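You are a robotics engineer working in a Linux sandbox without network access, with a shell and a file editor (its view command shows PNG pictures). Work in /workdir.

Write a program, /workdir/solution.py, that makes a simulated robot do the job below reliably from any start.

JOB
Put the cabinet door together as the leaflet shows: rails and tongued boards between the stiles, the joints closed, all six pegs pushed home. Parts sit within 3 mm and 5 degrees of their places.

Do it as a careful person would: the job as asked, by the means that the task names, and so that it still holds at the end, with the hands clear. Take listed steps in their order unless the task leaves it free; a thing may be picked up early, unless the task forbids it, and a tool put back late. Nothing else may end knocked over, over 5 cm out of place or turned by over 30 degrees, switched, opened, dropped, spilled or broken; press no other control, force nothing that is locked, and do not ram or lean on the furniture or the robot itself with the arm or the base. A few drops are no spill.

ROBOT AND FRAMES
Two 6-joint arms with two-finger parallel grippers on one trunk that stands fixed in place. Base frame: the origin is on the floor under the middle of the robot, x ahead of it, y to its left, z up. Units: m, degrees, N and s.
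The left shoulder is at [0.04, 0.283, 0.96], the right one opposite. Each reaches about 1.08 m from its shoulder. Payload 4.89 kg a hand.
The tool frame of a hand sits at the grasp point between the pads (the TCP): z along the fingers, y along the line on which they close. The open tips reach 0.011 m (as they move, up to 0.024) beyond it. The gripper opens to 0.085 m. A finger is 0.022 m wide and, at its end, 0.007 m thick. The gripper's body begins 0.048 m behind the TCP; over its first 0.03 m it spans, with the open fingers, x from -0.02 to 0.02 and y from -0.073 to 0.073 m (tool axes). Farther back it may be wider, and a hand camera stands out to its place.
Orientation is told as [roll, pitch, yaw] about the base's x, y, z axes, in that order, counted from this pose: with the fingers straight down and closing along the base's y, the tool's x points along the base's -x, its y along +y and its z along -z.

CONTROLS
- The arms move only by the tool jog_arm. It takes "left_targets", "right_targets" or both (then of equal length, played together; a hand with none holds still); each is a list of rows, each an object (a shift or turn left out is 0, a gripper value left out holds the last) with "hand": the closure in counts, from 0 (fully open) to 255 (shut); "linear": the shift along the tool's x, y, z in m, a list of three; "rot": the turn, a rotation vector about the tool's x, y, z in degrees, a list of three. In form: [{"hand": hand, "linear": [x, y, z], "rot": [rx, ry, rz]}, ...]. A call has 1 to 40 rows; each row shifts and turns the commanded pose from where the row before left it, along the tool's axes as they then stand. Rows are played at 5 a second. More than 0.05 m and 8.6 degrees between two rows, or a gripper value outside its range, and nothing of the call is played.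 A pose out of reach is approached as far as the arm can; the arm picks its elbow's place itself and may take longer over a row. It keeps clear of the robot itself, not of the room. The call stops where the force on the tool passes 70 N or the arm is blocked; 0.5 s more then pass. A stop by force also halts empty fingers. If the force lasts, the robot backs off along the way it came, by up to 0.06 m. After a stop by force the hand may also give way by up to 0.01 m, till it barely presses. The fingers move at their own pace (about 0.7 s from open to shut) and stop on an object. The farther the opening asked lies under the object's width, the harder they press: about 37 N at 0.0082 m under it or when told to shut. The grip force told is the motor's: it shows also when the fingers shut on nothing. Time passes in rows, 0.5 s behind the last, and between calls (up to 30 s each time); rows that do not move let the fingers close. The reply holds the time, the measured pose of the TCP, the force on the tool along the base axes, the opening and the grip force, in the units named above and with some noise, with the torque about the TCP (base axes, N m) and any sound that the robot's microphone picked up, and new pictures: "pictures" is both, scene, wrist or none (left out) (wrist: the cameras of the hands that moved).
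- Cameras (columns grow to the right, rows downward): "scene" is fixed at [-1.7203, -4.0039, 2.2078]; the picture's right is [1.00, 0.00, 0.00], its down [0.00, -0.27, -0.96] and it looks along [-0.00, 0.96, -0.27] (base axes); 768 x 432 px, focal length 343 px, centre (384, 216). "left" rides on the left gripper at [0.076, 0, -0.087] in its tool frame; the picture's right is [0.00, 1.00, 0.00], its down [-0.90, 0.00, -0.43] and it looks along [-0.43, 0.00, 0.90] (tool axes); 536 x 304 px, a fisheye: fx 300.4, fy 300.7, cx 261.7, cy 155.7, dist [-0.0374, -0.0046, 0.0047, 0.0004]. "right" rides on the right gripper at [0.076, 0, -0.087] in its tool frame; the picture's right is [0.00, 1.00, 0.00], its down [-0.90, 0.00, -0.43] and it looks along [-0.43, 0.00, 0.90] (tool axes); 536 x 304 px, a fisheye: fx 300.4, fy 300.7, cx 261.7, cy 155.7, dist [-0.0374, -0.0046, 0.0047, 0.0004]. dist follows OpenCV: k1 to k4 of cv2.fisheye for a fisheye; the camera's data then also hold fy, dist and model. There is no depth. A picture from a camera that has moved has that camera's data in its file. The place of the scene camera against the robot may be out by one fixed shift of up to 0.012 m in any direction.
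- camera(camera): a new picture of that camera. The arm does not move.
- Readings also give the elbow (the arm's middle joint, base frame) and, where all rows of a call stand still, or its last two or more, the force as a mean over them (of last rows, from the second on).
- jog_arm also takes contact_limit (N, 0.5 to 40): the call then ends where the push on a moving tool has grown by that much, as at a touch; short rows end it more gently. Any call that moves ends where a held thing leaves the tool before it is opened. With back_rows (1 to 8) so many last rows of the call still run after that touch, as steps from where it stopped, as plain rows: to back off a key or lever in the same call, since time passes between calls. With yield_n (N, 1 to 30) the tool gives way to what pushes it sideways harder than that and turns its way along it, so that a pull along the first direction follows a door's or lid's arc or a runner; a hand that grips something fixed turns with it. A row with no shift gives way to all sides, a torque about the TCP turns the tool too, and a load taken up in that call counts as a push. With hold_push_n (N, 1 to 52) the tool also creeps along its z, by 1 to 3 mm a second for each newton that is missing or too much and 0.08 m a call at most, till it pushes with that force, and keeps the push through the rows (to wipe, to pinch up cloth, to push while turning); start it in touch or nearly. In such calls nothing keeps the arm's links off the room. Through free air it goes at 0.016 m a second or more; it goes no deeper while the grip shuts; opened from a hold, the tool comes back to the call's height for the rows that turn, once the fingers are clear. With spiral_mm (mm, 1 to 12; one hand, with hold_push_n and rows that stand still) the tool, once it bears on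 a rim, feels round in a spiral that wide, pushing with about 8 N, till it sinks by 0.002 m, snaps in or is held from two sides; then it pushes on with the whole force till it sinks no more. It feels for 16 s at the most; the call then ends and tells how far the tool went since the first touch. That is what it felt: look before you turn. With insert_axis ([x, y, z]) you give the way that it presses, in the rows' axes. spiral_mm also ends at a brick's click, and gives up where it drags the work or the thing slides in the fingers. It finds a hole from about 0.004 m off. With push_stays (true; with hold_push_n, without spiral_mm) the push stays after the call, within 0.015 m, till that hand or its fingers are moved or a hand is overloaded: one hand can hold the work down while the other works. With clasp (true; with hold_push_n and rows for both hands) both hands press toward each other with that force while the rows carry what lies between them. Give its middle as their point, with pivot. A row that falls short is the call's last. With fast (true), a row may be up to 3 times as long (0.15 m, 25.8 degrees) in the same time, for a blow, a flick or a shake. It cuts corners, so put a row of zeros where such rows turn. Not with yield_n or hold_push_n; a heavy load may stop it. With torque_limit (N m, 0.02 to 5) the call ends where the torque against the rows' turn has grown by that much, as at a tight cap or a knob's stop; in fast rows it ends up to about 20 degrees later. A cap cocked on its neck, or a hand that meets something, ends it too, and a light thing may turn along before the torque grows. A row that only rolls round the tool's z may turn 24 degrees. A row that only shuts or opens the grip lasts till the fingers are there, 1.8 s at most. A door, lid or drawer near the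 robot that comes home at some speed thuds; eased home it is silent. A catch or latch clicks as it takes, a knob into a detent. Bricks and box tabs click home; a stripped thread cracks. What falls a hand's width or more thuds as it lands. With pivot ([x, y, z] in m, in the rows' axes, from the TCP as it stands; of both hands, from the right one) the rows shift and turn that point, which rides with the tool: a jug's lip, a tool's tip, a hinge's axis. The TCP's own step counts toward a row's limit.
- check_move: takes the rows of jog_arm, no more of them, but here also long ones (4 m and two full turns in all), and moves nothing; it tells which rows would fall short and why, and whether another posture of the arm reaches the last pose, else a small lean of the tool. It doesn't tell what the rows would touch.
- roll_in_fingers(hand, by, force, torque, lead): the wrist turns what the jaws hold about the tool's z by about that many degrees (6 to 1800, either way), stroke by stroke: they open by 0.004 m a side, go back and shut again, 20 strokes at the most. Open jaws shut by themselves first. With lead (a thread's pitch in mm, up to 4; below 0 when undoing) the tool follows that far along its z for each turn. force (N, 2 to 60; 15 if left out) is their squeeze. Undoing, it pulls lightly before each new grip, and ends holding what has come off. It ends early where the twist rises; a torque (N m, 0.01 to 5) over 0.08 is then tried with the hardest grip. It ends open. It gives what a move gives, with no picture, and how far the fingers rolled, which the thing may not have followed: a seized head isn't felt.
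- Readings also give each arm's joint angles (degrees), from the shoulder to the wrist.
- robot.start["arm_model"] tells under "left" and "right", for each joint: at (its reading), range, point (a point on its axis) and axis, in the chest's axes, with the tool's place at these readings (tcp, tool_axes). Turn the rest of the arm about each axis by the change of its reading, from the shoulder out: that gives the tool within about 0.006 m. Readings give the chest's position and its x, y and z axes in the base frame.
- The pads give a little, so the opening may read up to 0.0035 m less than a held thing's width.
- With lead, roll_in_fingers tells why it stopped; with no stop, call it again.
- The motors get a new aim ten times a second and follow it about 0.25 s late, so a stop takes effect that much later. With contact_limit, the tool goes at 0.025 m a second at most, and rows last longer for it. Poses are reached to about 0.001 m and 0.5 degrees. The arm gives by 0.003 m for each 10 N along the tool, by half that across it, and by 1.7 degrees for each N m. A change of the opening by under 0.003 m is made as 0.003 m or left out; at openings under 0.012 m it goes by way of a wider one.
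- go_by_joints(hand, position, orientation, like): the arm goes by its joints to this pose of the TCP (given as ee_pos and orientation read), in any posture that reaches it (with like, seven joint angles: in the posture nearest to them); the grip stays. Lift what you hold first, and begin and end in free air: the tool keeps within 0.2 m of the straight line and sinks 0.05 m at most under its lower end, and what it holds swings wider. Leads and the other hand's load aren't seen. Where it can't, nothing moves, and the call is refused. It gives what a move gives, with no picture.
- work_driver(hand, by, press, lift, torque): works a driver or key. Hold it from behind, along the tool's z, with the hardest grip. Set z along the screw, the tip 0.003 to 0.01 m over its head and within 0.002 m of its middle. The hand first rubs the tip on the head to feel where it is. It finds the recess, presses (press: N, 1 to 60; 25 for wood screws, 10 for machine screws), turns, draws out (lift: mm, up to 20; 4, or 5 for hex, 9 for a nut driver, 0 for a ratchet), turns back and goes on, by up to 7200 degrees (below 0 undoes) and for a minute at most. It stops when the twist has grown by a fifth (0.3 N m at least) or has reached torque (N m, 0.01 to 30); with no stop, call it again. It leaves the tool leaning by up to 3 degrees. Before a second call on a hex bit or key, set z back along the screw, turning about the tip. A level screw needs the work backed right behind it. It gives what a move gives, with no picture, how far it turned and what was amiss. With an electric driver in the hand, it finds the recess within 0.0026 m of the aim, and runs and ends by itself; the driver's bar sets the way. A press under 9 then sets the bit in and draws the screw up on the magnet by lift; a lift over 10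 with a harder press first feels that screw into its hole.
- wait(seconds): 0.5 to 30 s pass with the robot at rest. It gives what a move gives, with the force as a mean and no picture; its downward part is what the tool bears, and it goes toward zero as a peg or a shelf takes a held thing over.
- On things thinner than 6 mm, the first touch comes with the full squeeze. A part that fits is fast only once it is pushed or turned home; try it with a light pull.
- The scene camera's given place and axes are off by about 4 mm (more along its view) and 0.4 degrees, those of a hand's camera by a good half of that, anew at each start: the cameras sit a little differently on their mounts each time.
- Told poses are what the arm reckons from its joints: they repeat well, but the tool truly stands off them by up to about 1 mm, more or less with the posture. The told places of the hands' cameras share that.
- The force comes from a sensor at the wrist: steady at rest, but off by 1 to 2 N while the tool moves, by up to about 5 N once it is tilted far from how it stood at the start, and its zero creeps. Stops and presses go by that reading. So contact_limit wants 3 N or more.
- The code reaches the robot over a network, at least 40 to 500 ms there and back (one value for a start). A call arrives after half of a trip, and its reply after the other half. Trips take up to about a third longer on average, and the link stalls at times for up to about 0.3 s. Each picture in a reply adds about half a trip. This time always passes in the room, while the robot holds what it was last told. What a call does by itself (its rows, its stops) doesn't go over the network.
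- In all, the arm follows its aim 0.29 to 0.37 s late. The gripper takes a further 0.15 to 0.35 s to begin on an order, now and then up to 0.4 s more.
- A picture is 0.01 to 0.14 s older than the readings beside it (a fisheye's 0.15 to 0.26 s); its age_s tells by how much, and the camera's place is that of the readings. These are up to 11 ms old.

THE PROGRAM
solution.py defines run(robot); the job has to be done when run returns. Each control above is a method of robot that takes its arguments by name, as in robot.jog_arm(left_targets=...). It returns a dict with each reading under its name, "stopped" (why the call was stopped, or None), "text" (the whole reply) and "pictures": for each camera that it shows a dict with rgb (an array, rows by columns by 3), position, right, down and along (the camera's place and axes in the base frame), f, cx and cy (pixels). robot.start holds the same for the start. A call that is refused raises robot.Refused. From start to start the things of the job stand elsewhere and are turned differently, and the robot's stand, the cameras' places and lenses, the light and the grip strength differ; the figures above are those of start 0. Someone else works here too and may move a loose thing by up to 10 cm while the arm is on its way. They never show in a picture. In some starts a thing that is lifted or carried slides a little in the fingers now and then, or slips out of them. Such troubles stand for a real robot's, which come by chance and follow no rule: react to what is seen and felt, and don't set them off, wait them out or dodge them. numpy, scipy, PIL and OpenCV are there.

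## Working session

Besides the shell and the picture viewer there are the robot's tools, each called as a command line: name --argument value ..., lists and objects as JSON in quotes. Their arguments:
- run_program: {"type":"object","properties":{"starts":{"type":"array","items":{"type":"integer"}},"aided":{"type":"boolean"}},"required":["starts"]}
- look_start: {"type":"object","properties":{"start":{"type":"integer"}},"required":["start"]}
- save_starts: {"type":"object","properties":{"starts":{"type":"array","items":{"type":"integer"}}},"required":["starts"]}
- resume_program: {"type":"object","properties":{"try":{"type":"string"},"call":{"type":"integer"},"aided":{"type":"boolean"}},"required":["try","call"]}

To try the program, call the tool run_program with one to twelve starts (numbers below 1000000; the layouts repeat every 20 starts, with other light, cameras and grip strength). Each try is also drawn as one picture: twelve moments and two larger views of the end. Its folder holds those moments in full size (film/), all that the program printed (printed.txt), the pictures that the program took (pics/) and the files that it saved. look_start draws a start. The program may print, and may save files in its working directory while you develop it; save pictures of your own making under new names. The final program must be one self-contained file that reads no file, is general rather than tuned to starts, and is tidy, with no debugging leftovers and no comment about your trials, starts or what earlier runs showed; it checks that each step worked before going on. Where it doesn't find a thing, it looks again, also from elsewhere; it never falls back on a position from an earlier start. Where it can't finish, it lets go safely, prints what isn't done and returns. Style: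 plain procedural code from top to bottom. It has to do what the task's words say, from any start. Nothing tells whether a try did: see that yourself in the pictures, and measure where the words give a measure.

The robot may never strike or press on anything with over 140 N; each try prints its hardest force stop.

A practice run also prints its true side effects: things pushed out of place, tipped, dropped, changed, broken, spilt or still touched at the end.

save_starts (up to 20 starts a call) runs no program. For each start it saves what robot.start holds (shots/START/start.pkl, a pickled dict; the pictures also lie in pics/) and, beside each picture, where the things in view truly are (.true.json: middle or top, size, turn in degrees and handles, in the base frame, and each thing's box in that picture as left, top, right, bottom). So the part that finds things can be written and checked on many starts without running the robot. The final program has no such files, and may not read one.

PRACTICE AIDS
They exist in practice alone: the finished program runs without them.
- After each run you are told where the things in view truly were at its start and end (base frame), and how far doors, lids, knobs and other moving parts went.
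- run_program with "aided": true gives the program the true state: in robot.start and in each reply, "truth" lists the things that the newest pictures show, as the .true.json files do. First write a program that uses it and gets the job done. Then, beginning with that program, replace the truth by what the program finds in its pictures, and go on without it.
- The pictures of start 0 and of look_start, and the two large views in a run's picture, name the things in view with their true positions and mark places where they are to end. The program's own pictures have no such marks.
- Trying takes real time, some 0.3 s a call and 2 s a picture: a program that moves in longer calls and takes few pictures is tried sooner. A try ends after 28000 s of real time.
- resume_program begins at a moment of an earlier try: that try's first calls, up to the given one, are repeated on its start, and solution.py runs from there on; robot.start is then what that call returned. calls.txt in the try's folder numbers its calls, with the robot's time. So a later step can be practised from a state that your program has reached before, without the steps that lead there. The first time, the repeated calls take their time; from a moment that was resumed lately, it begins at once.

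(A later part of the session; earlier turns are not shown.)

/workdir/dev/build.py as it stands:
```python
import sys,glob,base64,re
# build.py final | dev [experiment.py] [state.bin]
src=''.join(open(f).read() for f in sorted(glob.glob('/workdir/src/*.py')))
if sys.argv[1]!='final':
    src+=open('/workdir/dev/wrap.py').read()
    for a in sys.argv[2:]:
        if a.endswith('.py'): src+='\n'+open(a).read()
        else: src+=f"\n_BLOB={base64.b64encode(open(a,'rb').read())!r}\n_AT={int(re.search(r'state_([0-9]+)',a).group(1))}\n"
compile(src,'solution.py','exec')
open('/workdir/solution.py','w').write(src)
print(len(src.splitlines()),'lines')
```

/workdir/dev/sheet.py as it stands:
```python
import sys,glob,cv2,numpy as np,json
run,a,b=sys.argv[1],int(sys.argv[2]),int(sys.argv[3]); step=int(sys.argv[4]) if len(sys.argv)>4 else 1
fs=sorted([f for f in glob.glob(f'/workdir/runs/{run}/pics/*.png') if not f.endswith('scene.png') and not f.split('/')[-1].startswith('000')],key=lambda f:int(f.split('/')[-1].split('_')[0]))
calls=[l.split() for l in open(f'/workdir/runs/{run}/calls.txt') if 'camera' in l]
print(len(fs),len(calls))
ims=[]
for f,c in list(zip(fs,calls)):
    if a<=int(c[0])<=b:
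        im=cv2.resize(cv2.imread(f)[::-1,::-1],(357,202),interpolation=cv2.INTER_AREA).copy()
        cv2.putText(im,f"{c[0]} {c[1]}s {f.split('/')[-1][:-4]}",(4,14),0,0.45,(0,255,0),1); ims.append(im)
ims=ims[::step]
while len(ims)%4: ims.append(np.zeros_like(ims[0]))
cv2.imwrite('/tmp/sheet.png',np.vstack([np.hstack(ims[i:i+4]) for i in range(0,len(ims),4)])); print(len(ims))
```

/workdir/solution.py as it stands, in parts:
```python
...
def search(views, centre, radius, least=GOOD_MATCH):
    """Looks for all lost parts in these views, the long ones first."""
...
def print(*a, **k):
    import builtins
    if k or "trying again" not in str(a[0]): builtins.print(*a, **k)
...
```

resume_program --try "059_start225" --call 514 --aided true

```text
start 225: the program ran to its end; ended at 1161 s after 0 calls; force stops 0; side effects: cdoor peg4 is still touched; picture: runs/069_start225/film.png
truly, at the start (base frame, m): plain door stile middle [0.919, -0.062, 0.751], turned -94.0 degrees; knobbed door stile middle [0.782, -0.102, 0.764], turned 99.0 degrees; door rail middle [0.848, 0.163, 0.751], turned -94.0 degrees; door rail middle [0.829, 0.243, 0.751], turned -93.0 degrees; door rail middle [0.975, 0.38, 0.751], turned -83.0 degrees; tongued board middle [0.724, -0.332, 0.749], turned -81.0 degrees; tongued board middle [0.735, -0.457, 0.749], turned -77.0 degrees; tongued board middle [1.018, -0.308, 0.749], turned -107.0 degrees; tongued board middle [0.971, -0.446, 0.749], turned -91.0 degrees; door peg middle [0.666, 0.364, 0.768], turned -85.0 degrees; door peg middle [0.669, 0.326, 0.768], turned -85.0 degrees; door peg middle [0.673, 0.288, 0.768], turned -85.0 degrees; door peg middle [0.676, 0.251, 0.768], turned -85.0 degrees;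 door peg middle [0.68, 0.213, 0.768], turned -85.0 degrees; door peg middle [0.683, 0.175, 0.768], turned -85.0 degrees; peg block middle [0.674, 0.27, 0.75], turned -85.0 degrees
truly, at the end (base frame, m): plain door stile middle [0.656, -0.064, 0.751], turned 89.0 degrees; knobbed door stile middle [0.82, -0.067, 0.764], turned 89.0 degrees; door rail middle [0.741, 0.083, 0.751], turned -91.0 degrees; door rail middle [0.738, -0.065, 0.751], turned -91.0 degrees; door rail middle [0.735, -0.213, 0.751], turned -91.0 degrees; tongued board middle [0.736, -0.165, 0.749], turned -91.0 degrees; tongued board middle [0.74, 0.035, 0.749], turned -91.0 degrees; tongued board middle [0.737, -0.114, 0.749], turned -91.0 degrees; tongued board middle [0.739, -0.018, 0.749], turned -91.0 degrees; door peg middle [0.665, 0.355, 0.768], turned -82.0 degrees; door peg middle [0.668, 0.317, 0.768], turned -79.0 degrees; door peg middle [0.671, 0.28, 0.768], turned -77.0 degrees; door peg middle [0.66, -0.212, 0.761], turned -125.0 degrees; door peg middle [0.662, -0.064, 0.761], turned -105.0 degrees; door peg middle [0.665, 0.084, 0.761], turned -88.0 degrees
{'stopped': None, 'left_ee_pos': [0.6615, -0.2138, 0.8011], 'left_orientation': [0.0, -0.6, -46.1], 'left_contact_force': [-6.1, 1.6, 50.6], 'right_ee_pos': [0.4796, -0.3695, 1.0032], 'right_orientation': [-0.2, 0.2, 0.0], 'right_contact_force': [0.4, 0.0, -0.4]}
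['time: 1160.6', "left joints allow a turn about the tool's z of: [160.0, -180.0]", 'head pan, tilt: [-5.7, 42.9]']
calls 0 real 0
```

resume_program --try "059_start225" --call 570 --aided true

```text
start 225: the program ran to its end; ended at 1280 s after 0 calls; force stops 0; side effects: cdoor peg2 is still touched; picture: runs/070_start225/film.png
truly, at the start (base frame, m): plain door stile middle [0.919, -0.062, 0.751], turned -94.0 degrees; knobbed door stile middle [0.782, -0.102, 0.764], turned 99.0 degrees; door rail middle [0.848, 0.163, 0.751], turned -94.0 degrees; door rail middle [0.829, 0.243, 0.751], turned -93.0 degrees; door rail middle [0.975, 0.38, 0.751], turned -83.0 degrees; tongued board middle [0.724, -0.332, 0.749], turned -81.0 degrees; tongued board middle [0.735, -0.457, 0.749], turned -77.0 degrees; tongued board middle [1.018, -0.308, 0.749], turned -107.0 degrees; tongued board middle [0.971, -0.446, 0.749], turned -91.0 degrees; door peg middle [0.666, 0.364, 0.768], turned -85.0 degrees; door peg middle [0.669, 0.326, 0.768], turned -85.0 degrees; door peg middle [0.673, 0.288, 0.768], turned -85.0 degrees; door peg middle [0.676, 0.251, 0.768], turned -85.0 degrees; door peg middle [0.68, 0.213, 0.768], turned -85.0 degrees; door peg middle [0.683, 0.175, 0.768], turned -85.0 degrees; peg block middle [0.674, 0.27, 0.75], turned -85.0 degrees
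truly, at the end (base frame, m): plain door stile middle [0.657, -0.063, 0.751], turned 89.0 degrees; knobbed door stile middle [0.821, -0.067, 0.764], turned 89.0 degrees; door rail middle [0.742, 0.083, 0.751], turned -91.0 degrees; door rail middle [0.739, -0.065, 0.751], turned -91.0 degrees; door rail middle [0.736, -0.213, 0.751], turned -91.0 degrees; tongued board middle [0.736, -0.165, 0.749], turned -91.0 degrees; tongued board middle [0.741, 0.035, 0.749], turned -91.0 degrees; tongued board middle [0.737, -0.114, 0.749], turned -91.0 degrees; tongued board middle [0.739, -0.017, 0.749], turned -91.0 degrees; door peg middle [0.665, 0.359, 0.768], turned -81.0 degrees; door peg middle [0.816, -0.067, 0.761], turned -103.0 degrees; door peg middle [0.66, -0.212, 0.761], turned -125.0 degrees; door peg middle [0.663, -0.063, 0.761], turned -105.0 degrees; door peg middle [0.666, 0.085, 0.761], turned -89.0 degrees; leaflet middle [1.092, -0.018, 0.873], turned -83.0 degrees; peg block middle [0.673, 0.264, 0.75], turned -85.0 degrees
{'stopped': None, 'left_ee_pos': [0.4793, 0.3715, 0.9861], 'left_orientation': [-0.4, -0.2, -0.3], 'left_contact_force': [0.4, -0.5, -1.3], 'right_ee_pos': [0.8132, -0.068, 0.802], 'right_orientation': [0.2, -0.7, 25.4], 'right_contact_force': [-8.3, 1.8, 62.2]}
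['time: 1279.7', "right joints allow a turn about the tool's z of: [180.0, -160.0]", 'head pan, tilt: [-5.7, 42.9]']
calls 0 real 0
```

resume_program --try "059_start225" --call 599 --aided true

```text
start 225: the program ran to its end; ended at 1344 s after 0 calls; force stops 0; side effects: cdoor knob stile is still touched; cdoor rail3 is still touched; cdoor peg1 is still touched; picture: runs/071_start225/film.png
truly, at the start (base frame, m): plain door stile middle [0.919, -0.062, 0.751], turned -94.0 degrees; knobbed door stile middle [0.782, -0.102, 0.764], turned 99.0 degrees; door rail middle [0.848, 0.163, 0.751], turned -94.0 degrees; door rail middle [0.829, 0.243, 0.751], turned -93.0 degrees; door rail middle [0.975, 0.38, 0.751], turned -83.0 degrees; tongued board middle [0.724, -0.332, 0.749], turned -81.0 degrees; tongued board middle [0.735, -0.457, 0.749], turned -77.0 degrees; tongued board middle [1.018, -0.308, 0.749], turned -107.0 degrees; tongued board middle [0.971, -0.446, 0.749], turned -91.0 degrees; door peg middle [0.666, 0.364, 0.768], turned -85.0 degrees; door peg middle [0.669, 0.326, 0.768], turned -85.0 degrees; door peg middle [0.673, 0.288, 0.768], turned -85.0 degrees; door peg middle [0.676, 0.251, 0.768], turned -85.0 degrees; door peg middle [0.68, 0.213, 0.768], turned -85.0 degrees; door peg middle [0.683, 0.175, 0.768], turned -85.0 degrees; peg block middle [0.674, 0.27, 0.75], turned -85.0 degrees
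truly, at the end (base frame, m): plain door stile middle [0.662, -0.067, 0.751], turned 91.0 degrees; knobbed door stile middle [0.826, -0.063, 0.764], turned 91.0 degrees; door rail middle [0.74, 0.083, 0.751], turned -89.0 degrees; door rail middle [0.744, -0.065, 0.751], turned -89.0 degrees; door rail middle [0.747, -0.213, 0.751], turned -89.0 degrees; tongued board middle [0.746, -0.165, 0.749], turned -88.0 degrees; tongued board middle [0.741, 0.035, 0.749], turned -89.0 degrees; tongued board middle [0.744, -0.113, 0.749], turned -89.0 degrees; tongued board middle [0.742, -0.017, 0.749], turned -89.0 degrees; door peg middle [0.831, -0.211, 0.774], turned -78.0 degrees; door peg middle [0.821, -0.063, 0.761], turned -100.0 degrees; door peg middle [0.671, 0.28, 0.768], turned -76.0 degrees; door peg middle [0.672, -0.215, 0.761], turned -123.0 degrees; door peg middle [0.668, -0.067, 0.761], turned -102.0 degrees; door peg middle [0.664, 0.081, 0.761], turned -86.0 degrees; peg block middle [0.673, 0.261, 0.75], turned -85.0 degrees
{'stopped': None, 'left_ee_pos': [0.4816, 0.3698, 1.0049], 'left_orientation': [-0.4, 0.4, -0.4], 'left_contact_force': [-0.4, -0.3, -1.6], 'right_ee_pos': [0.8086, -0.2184, 0.7855], 'right_orientation': [0.1, 0.0, 15.1], 'right_contact_force': [0.3, 2.1, 16.6]}
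['time: 1343.5', "right joints allow a turn about the tool's z of: [180.0, -160.0]", 'head pan, tilt: [-5.7, 42.9]']
calls 0 real 0
```

```bash
cd /workdir && python3 dev/build.py final && cmp solution.py /tmp/final_059.py && cmp solution.py runs/059_start220/solution.py && echo same && python3 - <<'E'
import ast,re,collections
s=open('/workdir/solution.py').read(); t=ast.parse(s)
names=[]
for n in t.body:
    if isinstance(n,(ast.FunctionDef,ast.ClassDef)): names.append(n.name)
    elif isinstance(n,ast.Assign):
        for x in n.targets: names+=[y.id for y in ast.walk(x) if isinstance(y,ast.Name)]
    elif isinstance(n,(ast.Import,ast.ImportFrom)): names+=[a.asname or a.name for a in n.names]
print('dups',[k for k,v in collections.Counter(names).items() if v>1])
print('unused',[n for n in names if len(re.findall(r'\b'+n+r'\b',s))<2])
print('maxline',max(map(len,s.splitlines())))
print([l for l in s.splitlines() if re.search(r'open\(|truth|pickle|imwrite|print\(',l)])
E
```

```text
2082 lines
same
dups []
unused []
maxline 138
['def footprint(kind, along=0.0, across=0.0):', '    return to_world(pose, box_points(footprint(kind, 0.012, 0.026), 0.008))', '    swept = to_world(part.pose, box_points(footprint(part.kind), 0.012)) + steps[1:, None]', '        paint(S.off_bench, to_world(plan.goal, box_corners(footprint(part.kind))), 1)', '    grid, outline, spots = grid[~barred[map_cells(grid)]], box_points(footprint(part.kind, 0.012, 0.016), 0.02), []', '    spots, outline, known = spots_for(part, barred, goal_yaw), box_points(footprint(part.kind, 0.005, 0.005), 0.025), {}', '            print(f"{trouble}; trying again")', '        print(f"{trouble}; looking again")', '        print("The door is together, and all six pegs are home.")', '        print(f"Stopped: {trouble}.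 Not fitted:", ", ".join(f"{kinds.count(kind)} x {kind}" for kind in dict.fromkeys(kinds)))']
```

run_program --starts '[228,229,230,231,232,233,234,236,237,239]'

```text
start 228: the program ran to its end; ended at 1340 s after 651 calls; force stops 0; side effects: none; picture: runs/072_start228/film.png
truly, at the start (base frame, m): plain door stile middle [1.014, -0.024, 0.751], turned -78.0 degrees; knobbed door stile middle [0.811, -0.003, 0.764], turned -95.0 degrees; door rail middle [0.924, 0.215, 0.751], turned -91.0 degrees; door rail middle [0.916, 0.285, 0.751], turned -96.0 degrees; door rail middle [0.93, 0.391, 0.751], turned -72.0 degrees; tongued board middle [0.763, -0.246, 0.749], turned -92.0 degrees; tongued board middle [0.856, -0.441, 0.749], turned -96.0 degrees; tongued board middle [0.982, -0.273, 0.749], turned -80.0 degrees; tongued board middle [0.944, -0.356, 0.749], turned -87.0 degrees; door peg middle [0.73, 0.398, 0.768], turned -76.0 degrees; door peg middle [0.739, 0.361, 0.768], turned -76.0 degrees; door peg middle [0.748, 0.324, 0.768], turned -76.0 degrees; door peg middle [0.757, 0.287, 0.768], turned -76.0 degrees; door peg middle [0.767, 0.25, 0.768], turned -76.0 degrees; door peg middle [0.776, 0.213, 0.768], turned -76.0 degrees; peg block middle [0.753, 0.306, 0.75], turned -76.0 degrees
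truly, at the end (base frame, m): plain door stile middle [0.7, -0.014, 0.751], turned 87.0 degrees; knobbed door stile middle [0.864, -0.022, 0.764], turned 87.0 degrees; door rail middle [0.789, 0.13, 0.751], turned -93.0 degrees; door rail middle [0.782, -0.018, 0.751], turned -93.0 degrees; door rail middle [0.774, -0.166, 0.751], turned -93.0 degrees; tongued board middle [0.776, -0.118, 0.749], turned -93.0 degrees; tongued board middle [0.784, 0.03, 0.749], turned -93.0 degrees; tongued board middle [0.779, -0.066, 0.749], turned -93.0 degrees; tongued board middle [0.787, 0.081, 0.749], turned -93.0 degrees; door peg middle [0.851, -0.17, 0.761], turned -112.0 degrees; door peg middle [0.858, -0.022, 0.761], turned -104.0 degrees; door peg middle [0.698, -0.162, 0.761], turned -106.0 degrees; door peg middle [0.706, -0.014, 0.761], turned -96.0 degrees; door peg middle [0.714, 0.133, 0.761], turned -82.0 degrees; peg block middle [0.753, 0.306, 0.75], turned -76.0 degrees
the plain stile is not where it was; trying again
The door is together, and all six pegs are home.

start 229: the program ran to its end; ended at 1303 s after 628 calls; force stops 0; side effects: none; picture: runs/072_start229/film.png
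truly, at the start (base frame, m): plain door stile middle [0.887, -0.049, 0.751], turned 122.0 degrees; knobbed door stile middle [0.701, -0.084, 0.764], turned -101.0 degrees; door rail middle [0.871, 0.171, 0.751], turned -89.0 degrees; door rail middle [0.842, 0.257, 0.751], turned -87.0 degrees; door rail middle [0.902, 0.337, 0.751], turned -84.0 degrees; tongued board middle [0.726, -0.314, 0.749], turned -84.0 degrees; tongued board middle [0.829, -0.491, 0.749], turned -89.0 degrees; tongued board middle [0.892, -0.312, 0.749], turned -111.0 degrees; tongued board middle [0.885, -0.413, 0.749], turned -94.0 degrees; door peg middle [0.678, 0.357, 0.768], turned -83.0 degrees; door peg middle [0.682, 0.319, 0.768], turned -83.0 degrees; door peg middle [0.686, 0.281, 0.768], turned -83.0 degrees; door peg middle [0.691, 0.243, 0.768], turned -83.0 degrees; door peg middle [0.695, 0.206, 0.768], turned -83.0 degrees; door peg middle [0.7, 0.168, 0.768], turned -83.0 degrees; peg block middle [0.689, 0.262, 0.75], turned -83.0 degrees
truly, at the end (base frame, m): plain door stile middle [0.659, -0.053, 0.751], turned 89.0 degrees; knobbed door stile middle [0.823, -0.055, 0.764], turned 89.0 degrees; door rail middle [0.744, 0.094, 0.751], turned -91.0 degrees; door rail middle [0.741, -0.054, 0.751], turned -91.0 degrees; door rail middle [0.739, -0.202, 0.751], turned -91.0 degrees; tongued board middle [0.74, -0.103, 0.749], turned -91.0 degrees; tongued board middle [0.742, -0.006, 0.749], turned -91.0 degrees; tongued board middle [0.739, -0.154, 0.749], turned -91.0 degrees; tongued board middle [0.743, 0.045, 0.749], turned -92.0 degrees; door peg middle [0.815, -0.203, 0.761], turned -117.0 degrees; door peg middle [0.818, -0.055, 0.761], turned -107.0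 degrees; door peg middle [0.663, -0.201, 0.761], turned -113.0 degrees; door peg middle [0.666, -0.053, 0.761], turned -101.0 degrees; door peg middle [0.668, 0.096, 0.761], turned -85.0 degrees; peg block middle [0.689, 0.262, 0.75], turned -83.0 degrees
the rail is not in the fingers as it should be; trying again
the board slipped out of the fingers; trying again
the board slipped out of the fingers; trying again
The door is together, and all six pegs are home.

start 230: the program ran to its end; ended at 1160 s after 576 calls; force stops 1, the hardest at 70 N; side effects: none; picture: runs/072_start230/film.png
truly, at the start (base frame, m): plain door stile middle [0.873, -0.038, 0.751], turned -122.0 degrees; knobbed door stile middle [0.668, -0.081, 0.764], turned -88.0 degrees; door rail middle [0.874, 0.161, 0.751], turned -90.0 degrees; door rail middle [0.925, 0.241, 0.751], turned -89.0 degrees; door rail middle [0.905, 0.345, 0.751], turned -102.0 degrees; tongued board middle [0.752, -0.317, 0.749], turned -97.0 degrees; tongued board middle [0.756, -0.443, 0.749], turned -91.0 degrees; tongued board middle [0.977, -0.295, 0.749], turned -57.0 degrees; tongued board middle [0.921, -0.45, 0.749], turned -95.0 degrees; door peg middle [0.722, 0.369, 0.768], turned -97.0 degrees; door peg middle [0.717, 0.331, 0.768], turned -97.0 degrees; door peg middle [0.712, 0.293, 0.768], turned -97.0 degrees; door peg middle [0.708, 0.256, 0.768], turned -97.0 degrees; door peg middle [0.703, 0.218, 0.768], turned -97.0 degrees; door peg middle [0.698, 0.18, 0.768], turned -97.0 degrees; peg block middle [0.71, 0.275, 0.75], turned -97.0 degrees
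truly, at the end (base frame, m): plain door stile middle [0.654, -0.062, 0.751], turned 90.0 degrees; knobbed door stile middle [0.818, -0.061, 0.764], turned 90.0 degrees; door rail middle [0.735, 0.087, 0.751], turned -90.0 degrees; door rail middle [0.736, -0.061, 0.751], turned -90.0 degrees; door rail middle [0.737, -0.209, 0.751], turned -89.0 degrees; tongued board middle [0.737, -0.161, 0.749], turned -89.0 degrees; tongued board middle [0.735, 0.039, 0.749], turned -90.0 degrees; tongued board middle [0.736, -0.11, 0.749], turned -89.0 degrees; tongued board middle [0.735, -0.013, 0.749], turned -89.0 degrees; door peg middle [0.813, -0.209, 0.761], turned -133.0 degrees; door peg middle [0.813, -0.061, 0.761], turned -122.0 degrees; door peg middle [0.661, -0.21, 0.761], turned -128.0 degrees; door peg middle [0.66, -0.062, 0.761], turned -119.0 degrees; door peg middle [0.659, 0.086, 0.761], turned -106.0 degrees; peg block middle [0.71, 0.277, 0.75], turned -97.0 degrees
The door is together, and all six pegs are home.

start 231: the program ran to its end; ended at 1273 s after 606 calls; force stops 0; side effects: none; picture: runs/072_start231/film.png
truly, at the start (base frame, m): plain door stile middle [0.89, -0.036, 0.751], turned -52.0 degrees; knobbed door stile middle [0.668, -0.092, 0.764], turned -93.0 degrees; door rail middle [0.877, 0.167, 0.751], turned -90.0 degrees; door rail middle [0.877, 0.236, 0.751], turned -93.0 degrees; door rail middle [0.927, 0.36, 0.751], turned -76.0 degrees; tongued board middle [0.728, -0.328, 0.749], turned -99.0 degrees; tongued board middle [0.758, -0.448, 0.749], turned -94.0 degrees; tongued board middle [0.902, -0.261, 0.749], turned -89.0 degrees; tongued board middle [0.981, -0.427, 0.749],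 turned -80.0 degrees; door peg middle [0.728, 0.41, 0.768], turned -92.0 degrees; door peg middle [0.727, 0.372, 0.768], turned -92.0 degrees; door peg middle [0.726, 0.334, 0.768], turned -92.0 degrees; door peg middle [0.725, 0.296, 0.768], turned -92.0 degrees; door peg middle [0.724, 0.258, 0.768], turned -92.0 degrees; door peg middle [0.722, 0.22, 0.768], turned -92.0 degrees; peg block middle [0.725, 0.315, 0.75], turned -92.0 degrees
truly, at the end (base frame, m): plain door stile middle [0.66, -0.01, 0.751], turned 89.0 degrees; knobbed door stile middle [0.825, -0.014, 0.764], turned 89.0 degrees; door rail middle [0.746, 0.136, 0.751], turned -91.0 degrees; door rail middle [0.742, -0.012, 0.751], turned -91.0 degrees; door rail middle [0.739, -0.16, 0.751], turned -91.0 degrees; tongued board middle [0.741, -0.06, 0.749], turned -92.0 degrees; tongued board middle [0.745, 0.088, 0.749], turned -92.0 degrees; tongued board middle [0.74, -0.112, 0.749], turned -91.0 degrees; tongued board middle [0.743, 0.036, 0.749], turned -91.0 degrees; door peg middle [0.815, -0.162, 0.761], turned -129.0 degrees; door peg middle [0.819, -0.014, 0.761], turned -117.0 degrees; door peg middle [0.823, 0.134, 0.761], turned -102.0 degrees; door peg middle [0.663, -0.158, 0.761], turned -124.0 degrees; door peg middle [0.667, -0.01, 0.761], turned -113.0 degrees; door peg middle [0.671, 0.138, 0.761], turned -101.0 degrees; peg block middle [0.725, 0.315, 0.75], turned -92.0 degrees
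the rail is not in the fingers as it should be; trying again
The door is together, and all six pegs are home.

start 232: the program ran to its end; ended at 1440 s after 647 calls; force stops 0; side effects: none; picture: runs/072_start232/film.png
truly, at the start (base frame, m): plain door stile middle [0.864, -0.076, 0.751], turned 123.0 degrees; knobbed door stile middle [0.674, -0.081, 0.764], turned -85.0 degrees; door rail middle [0.894, 0.143, 0.751], turned -102.0 degrees; door rail middle [0.936, 0.247, 0.751], turned -101.0 degrees; door rail middle [0.888, 0.377, 0.751], turned -78.0 degrees; tongued board middle [0.722, -0.335, 0.749], turned -94.0 degrees; tongued board middle [0.766, -0.467, 0.749], turned -91.0 degrees; tongued board middle [0.931, -0.318, 0.749], turned -115.0 degrees; tongued board middle [1.01, -0.445, 0.749], turned -93.0 degrees; door peg middle [0.693, 0.398, 0.768], turned -81.0 degrees; door peg middle [0.699, 0.361, 0.768], turned -81.0 degrees; door peg middle [0.705, 0.323, 0.768], turned -81.0 degrees; door peg middle [0.711, 0.286, 0.768], turned -81.0 degrees; door peg middle [0.717, 0.248, 0.768], turned -81.0 degrees; door peg middle [0.723, 0.211, 0.768], turned -81.0 degrees; peg block middle [0.708, 0.304, 0.75], turned -81.0 degrees
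truly, at the end (base frame, m): plain door stile middle [0.649, -0.009, 0.751], turned 89.0 degrees; knobbed door stile middle [0.814, -0.013, 0.764], turned 89.0 degrees; door rail middle [0.735, 0.137, 0.751], turned -91.0 degrees; door rail middle [0.731, -0.011, 0.751], turned -91.0 degrees; door rail middle [0.728, -0.159, 0.751], turned -91.0 degrees; tongued board middle [0.729, -0.111, 0.749], turned -92.0 degrees; tongued board middle [0.734, 0.088, 0.749], turned -92.0 degrees; tongued board middle [0.73, -0.059, 0.749], turned -92.0 degrees; tongued board middle [0.732, 0.037, 0.749], turned -91.0 degrees; door peg middle [0.804, -0.161, 0.761], turned -117.0 degrees; door peg middle [0.808, -0.013, 0.761], turned -106.0 degrees; door peg middle [0.811, 0.135, 0.761], turned -95.0 degrees; door peg middle [0.652, -0.158, 0.761], turned -114.0 degrees; door peg middle [0.656, -0.009, 0.761], turned -102.0 degrees; door peg middle [0.659, 0.138, 0.761], turned -88.0 degrees; peg block middle [0.708, 0.305, 0.75], turned -81.0 degrees
The door is together, and all six pegs are home.

start 233: the program ran to its end; ended at 1324 s after 687 calls; force stops 0; side effects: none; picture: runs/072_start233/film.png
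truly, at the start (base frame, m): plain door stile middle [0.92, -0.097, 0.751], turned -74.0 degrees; knobbed door stile middle [0.697, -0.066, 0.764], turned -83.0 degrees; door rail middle [0.841, 0.17, 0.751], turned -85.0 degrees; door rail middle [0.862, 0.258, 0.751], turned -87.0 degrees; door rail middle [0.948, 0.364, 0.751], turned -103.0 degrees; tongued board middle [0.717, -0.302, 0.749], turned -105.0 degrees; tongued board middle [0.709, -0.416, 0.749], turned -76.0 degrees; tongued board middle [0.878, -0.329, 0.749], turned -91.0 degrees; tongued board middle [0.959, -0.431, 0.749], turned -116.0 degrees; door peg middle [0.662, 0.368, 0.768], turned -81.0 degrees; door peg middle [0.668, 0.331, 0.768], turned -81.0 degrees; door peg middle [0.674, 0.293, 0.768], turned -81.0 degrees; door peg middle [0.68, 0.256, 0.768], turned -81.0 degrees; door peg middle [0.686, 0.218, 0.768], turned -81.0 degrees; door peg middle [0.692, 0.181, 0.768], turned -81.0 degrees; peg block middle [0.677, 0.274, 0.75], turned -81.0 degrees
truly, at the end (base frame, m): plain door stile middle [0.656, -0.061, 0.751], turned 88.0 degrees; knobbed door stile middle [0.82, -0.066, 0.764], turned 88.0 degrees; door rail middle [0.743, 0.085, 0.751], turned -92.0 degrees; door rail middle [0.738, -0.063, 0.751], turned -92.0 degrees; door rail middle [0.733, -0.211, 0.751], turned -92.0 degrees; tongued board middle [0.734, -0.163, 0.749], turned -92.0 degrees; tongued board middle [0.741, 0.036, 0.749], turned -92.0 degrees; tongued board middle [0.736, -0.111, 0.749], turned -92.0 degrees; tongued board middle [0.739, -0.015, 0.749], turned -92.0 degrees; door peg middle [0.809, -0.214, 0.761], turned -117.0 degrees; door peg middle [0.814, -0.066, 0.761], turned -107.0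 degrees; door peg middle [0.657, -0.209, 0.761], turned -113.0 degrees; door peg middle [0.662, -0.061, 0.761], turned -100.0 degrees; door peg middle [0.667, 0.087, 0.761], turned -84.0 degrees; peg block middle [0.677, 0.274, 0.75], turned -81.0 degrees
The door is together, and all six pegs are home.

start 234: the program ran to its end; ended at 1302 s after 634 calls; force stops 1, the hardest at 70 N; side effects: none; picture: runs/072_start234/film.png
truly, at the start (base frame, m): plain door stile middle [0.944, -0.053, 0.751], turned -103.0 degrees; knobbed door stile middle [0.722, -0.104, 0.764], turned -100.0 degrees; door rail middle [0.86, 0.17, 0.751], turned -89.0 degrees; door rail middle [0.881, 0.247, 0.751], turned -101.0 degrees; door rail middle [0.86, 0.375, 0.751], turned -102.0 degrees; tongued board middle [0.75, -0.325, 0.749], turned -88.0 degrees; tongued board middle [0.747, -0.444, 0.749], turned -94.0 degrees; tongued board middle [0.908, -0.316, 0.749], turned -87.0 degrees; tongued board middle [0.977, -0.426, 0.749], turned -68.0 degrees; door peg middle [0.685, 0.382, 0.768], turned -82.0 degrees; door peg middle [0.69, 0.345, 0.768], turned -82.0 degrees; door peg middle [0.696, 0.307, 0.768], turned -82.0 degrees; door peg middle [0.701, 0.269, 0.768], turned -82.0 degrees; door peg middle [0.706, 0.232, 0.768], turned -82.0 degrees; door peg middle [0.712, 0.194, 0.768], turned -82.0 degrees; peg block middle [0.698, 0.288, 0.75], turned -82.0 degrees
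truly, at the end (base frame, m): plain door stile middle [0.659, -0.059, 0.751], turned 88.0 degrees; knobbed door stile middle [0.823, -0.065, 0.764], turned 88.0 degrees; door rail middle [0.747, 0.086, 0.751], turned -92.0 degrees; door rail middle [0.741, -0.062, 0.751], turned -92.0 degrees; door rail middle [0.735, -0.21, 0.751], turned -92.0 degrees; tongued board middle [0.737, -0.162, 0.749], turned -92.0 degrees; tongued board middle [0.745, 0.038, 0.749], turned -92.0 degrees; tongued board middle [0.739, -0.11, 0.749], turned -92.0 degrees; tongued board middle [0.743, -0.014, 0.749], turned -92.0 degrees; door peg middle [0.811, -0.213, 0.761], turned -119.0 degrees; door peg middle [0.817, -0.065, 0.761], turned -108.0 degrees; door peg middle [0.659, -0.207, 0.761], turned -115.0 degrees; door peg middle [0.665, -0.059, 0.761], turned -103.0 degrees; door peg middle [0.671, 0.089, 0.761], turned -88.0 degrees; peg block middle [0.698, 0.288, 0.75], turned -82.0 degrees
The door is together, and all six pegs are home.

start 236: the program ran to its end; ended at 1329 s after 627 calls; force stops 1, the hardest at 70 N; side effects: none; picture: runs/072_start236/film.png
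truly, at the start (base frame, m): plain door stile middle [0.895, -0.113, 0.751], turned 59.0 degrees; knobbed door stile middle [0.727, -0.073, 0.764], turned 88.0 degrees; door rail middle [0.917, 0.143, 0.751], turned -94.0 degrees; door rail middle [0.893, 0.232, 0.751], turned -78.0 degrees; door rail middle [0.897, 0.314, 0.751], turned -89.0 degrees; tongued board middle [0.763, -0.327, 0.749], turned -82.0 degrees; tongued board middle [0.732, -0.454, 0.749], turned -80.0 degrees; tongued board middle [0.985, -0.327, 0.749], turned -84.0 degrees; tongued board middle [0.957, -0.448, 0.749], turned -95.0 degrees; door peg middle [0.722, 0.332, 0.768], turned -103.0 degrees; door peg middle [0.713, 0.295, 0.768], turned -103.0 degrees; door peg middle [0.704, 0.258, 0.768], turned -103.0 degrees; door peg middle [0.696, 0.221, 0.768], turned -103.0 degrees; door peg middle [0.687, 0.184, 0.768], turned -103.0 degrees; door peg middle [0.678, 0.147, 0.768], turned -103.0 degrees; peg block middle [0.7, 0.24, 0.75], turned -103.0 degrees
truly, at the end (base frame, m): plain door stile middle [0.65, -0.066, 0.751], turned 89.0 degrees; knobbed door stile middle [0.814, -0.068, 0.764], turned 89.0 degrees; door rail middle [0.734, 0.081, 0.751], turned -91.0 degrees; door rail middle [0.732, -0.066, 0.751], turned -91.0 degrees; door rail middle [0.73, -0.215, 0.751], turned -91.0 degrees; tongued board middle [0.73, -0.166, 0.749], turned -91.0 degrees; tongued board middle [0.733, 0.033, 0.749], turned -91.0 degrees; tongued board middle [0.731, -0.115, 0.749], turned -91.0 degrees; tongued board middle [0.732, -0.019, 0.749], turned -91.0 degrees; door peg middle [0.806, -0.216, 0.761], turned -137.0 degrees; door peg middle [0.808, -0.068, 0.761], turned -126.0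 degrees; door peg middle [0.654, -0.214, 0.761], turned -132.0 degrees; door peg middle [0.656, -0.066, 0.761], turned -116.0 degrees; door peg middle [0.658, 0.082, 0.761], turned -106.0 degrees; peg block middle [0.7, 0.24, 0.75], turned -103.0 degrees
The door is together, and all six pegs are home.

start 237: the program ran to its end; ended at 1245 s after 589 calls; force stops 0; side effects: none; picture: runs/072_start237/film.png
truly, at the start (base frame, m): plain door stile middle [0.941, -0.027, 0.751], turned -124.0 degrees; knobbed door stile middle [0.72, -0.053, 0.764], turned -85.0 degrees; door rail middle [0.893, 0.174, 0.751], turned -91.0 degrees; door rail middle [0.953, 0.248, 0.751], turned -92.0 degrees; door rail middle [0.899, 0.379, 0.751], turned 107.0 degrees; tongued board middle [0.758, -0.304, 0.749], turned -95.0 degrees; tongued board middle [0.786, -0.42, 0.749], turned -114.0 degrees; tongued board middle [0.949, -0.341, 0.749], turned -91.0 degrees; tongued board middle [0.974, -0.442, 0.749], turned -90.0 degrees; door peg middle [0.732, 0.356, 0.768], turned -92.0 degrees; door peg middle [0.73, 0.318, 0.768], turned -92.0 degrees; door peg middle [0.729, 0.28, 0.768], turned -92.0 degrees; door peg middle [0.728, 0.242, 0.768], turned -92.0 degrees; door peg middle [0.727, 0.204, 0.768], turned -92.0 degrees; door peg middle [0.726, 0.166, 0.768], turned -92.0 degrees; peg block middle [0.729, 0.261, 0.75], turned -92.0 degrees
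truly, at the end (base frame, m): plain door stile middle [0.701, -0.053, 0.751], turned 90.0 degrees; knobbed door stile middle [0.866, -0.053, 0.764], turned 90.0 degrees; door rail middle [0.784, 0.095, 0.751], turned -90.0 degrees; door rail middle [0.783, -0.053, 0.751], turned -90.0 degrees; door rail middle [0.783, -0.201, 0.751], turned 90.0 degrees; tongued board middle [0.783, -0.152, 0.749], turned -90.0 degrees; tongued board middle [0.783, 0.047, 0.749], turned -90.0 degrees; tongued board middle [0.783, -0.101, 0.749], turned -90.0 degrees; tongued board middle [0.783, -0.004, 0.749], turned -90.0 degrees; door peg middle [0.86, -0.201, 0.761], turned -123.0 degrees; door peg middle [0.859, -0.053, 0.761], turned -114.0 degrees; door peg middle [0.707, -0.201, 0.761], turned -122.0 degrees; door peg middle [0.708, -0.053, 0.761], turned -110.0 degrees; door peg middle [0.708, 0.095, 0.761], turned -98.0 degrees; peg block middle [0.729, 0.261, 0.75], turned -92.0 degrees
The door is together, and all six pegs are home.

start 239: the program ran to its end; ended at 1157 s after 435 calls; force stops 0; side effects: none; picture: runs/072_start239/film.png
truly, at the start (base frame, m): plain door stile middle [0.932, -0.054, 0.751], turned -80.0 degrees; knobbed door stile middle [0.749, -0.037, 0.764], turned -98.0 degrees; door rail middle [0.899, 0.211, 0.751], turned -102.0 degrees; door rail middle [0.859, 0.297, 0.751], turned -95.0 degrees; door rail middle [0.912, 0.412, 0.751], turned -62.0 degrees; tongued board middle [0.708, -0.283, 0.749], turned -89.0 degrees; tongued board middle [0.738, -0.377, 0.749], turned -99.0 degrees; tongued board middle [0.957, -0.281, 0.749], turned -85.0 degrees; tongued board middle [0.937, -0.365, 0.749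], turned -94.0 degrees; door peg middle [0.726, 0.44, 0.768], turned -90.0 degrees; door peg middle [0.726, 0.402, 0.768], turned -90.0 degrees; door peg middle [0.725, 0.364, 0.768], turned -90.0 degrees; door peg middle [0.725, 0.326, 0.768], turned -90.0 degrees; door peg middle [0.725, 0.288, 0.768], turned -90.0 degrees; door peg middle [0.725, 0.25, 0.768], turned -90.0 degrees; peg block middle [0.725, 0.345, 0.75], turned -90.0 degrees
truly, at the end (base frame, m): plain door stile middle [0.875, -0.18, 0.758], turned -1.0 degrees; knobbed door stile middle [0.809, -0.472, 0.764], turned 180.0 degrees; door rail middle [1.019, -0.265, 0.771], turned 177.0 degrees; door rail middle [0.873, -0.262, 0.765], turned 179.0 degrees; door rail middle [0.744, -0.283, 0.753], turned -167.0 degrees; tongued board middle [0.709, 0.177, 0.749], turned -90.0 degrees; tongued board middle [0.86, 0.177, 0.749], turned 90.0 degrees; tongued board middle [0.957, -0.281, 0.749], turned -85.0 degrees; tongued board middle [0.937, -0.365, 0.749], turned -94.0 degrees; door peg middle [0.726, 0.44, 0.768], turned -90.0 degrees; door peg middle [0.726, 0.402, 0.768], turned -90.0 degrees; door peg middle [0.725, 0.364, 0.768], turned -90.0 degrees; door peg middle [0.725, 0.326, 0.768], turned -90.0 degrees; door peg middle [0.725, 0.288, 0.768], turned -90.0 degrees; door peg middle [0.725, 0.25, 0.768], turned -90.0 degrees; peg block middle [0.725, 0.345, 0.75], turned -90.0 degrees
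the door is not where it was; trying again
the rail is not where it was; trying again
the door is not where it was; trying again
the door is not where it was; trying again
the door is not where it was; trying again
the door is not where it was; trying again
the door is not where it was; trying again
a plain stile is not to be found; trying again
a plain stile is not to be found; trying again
the fingers landed on something; trying again
the fingers landed on something; trying again
Stopped: the fingers landed on something. Not fitted: 1 x rail, 4 x board, 1 x knobbed stile, 6 x peg
```

```bash
cd /workdir && python3 dev/sheet.py 072_start239 30 260
```

```text
129 129
56
```

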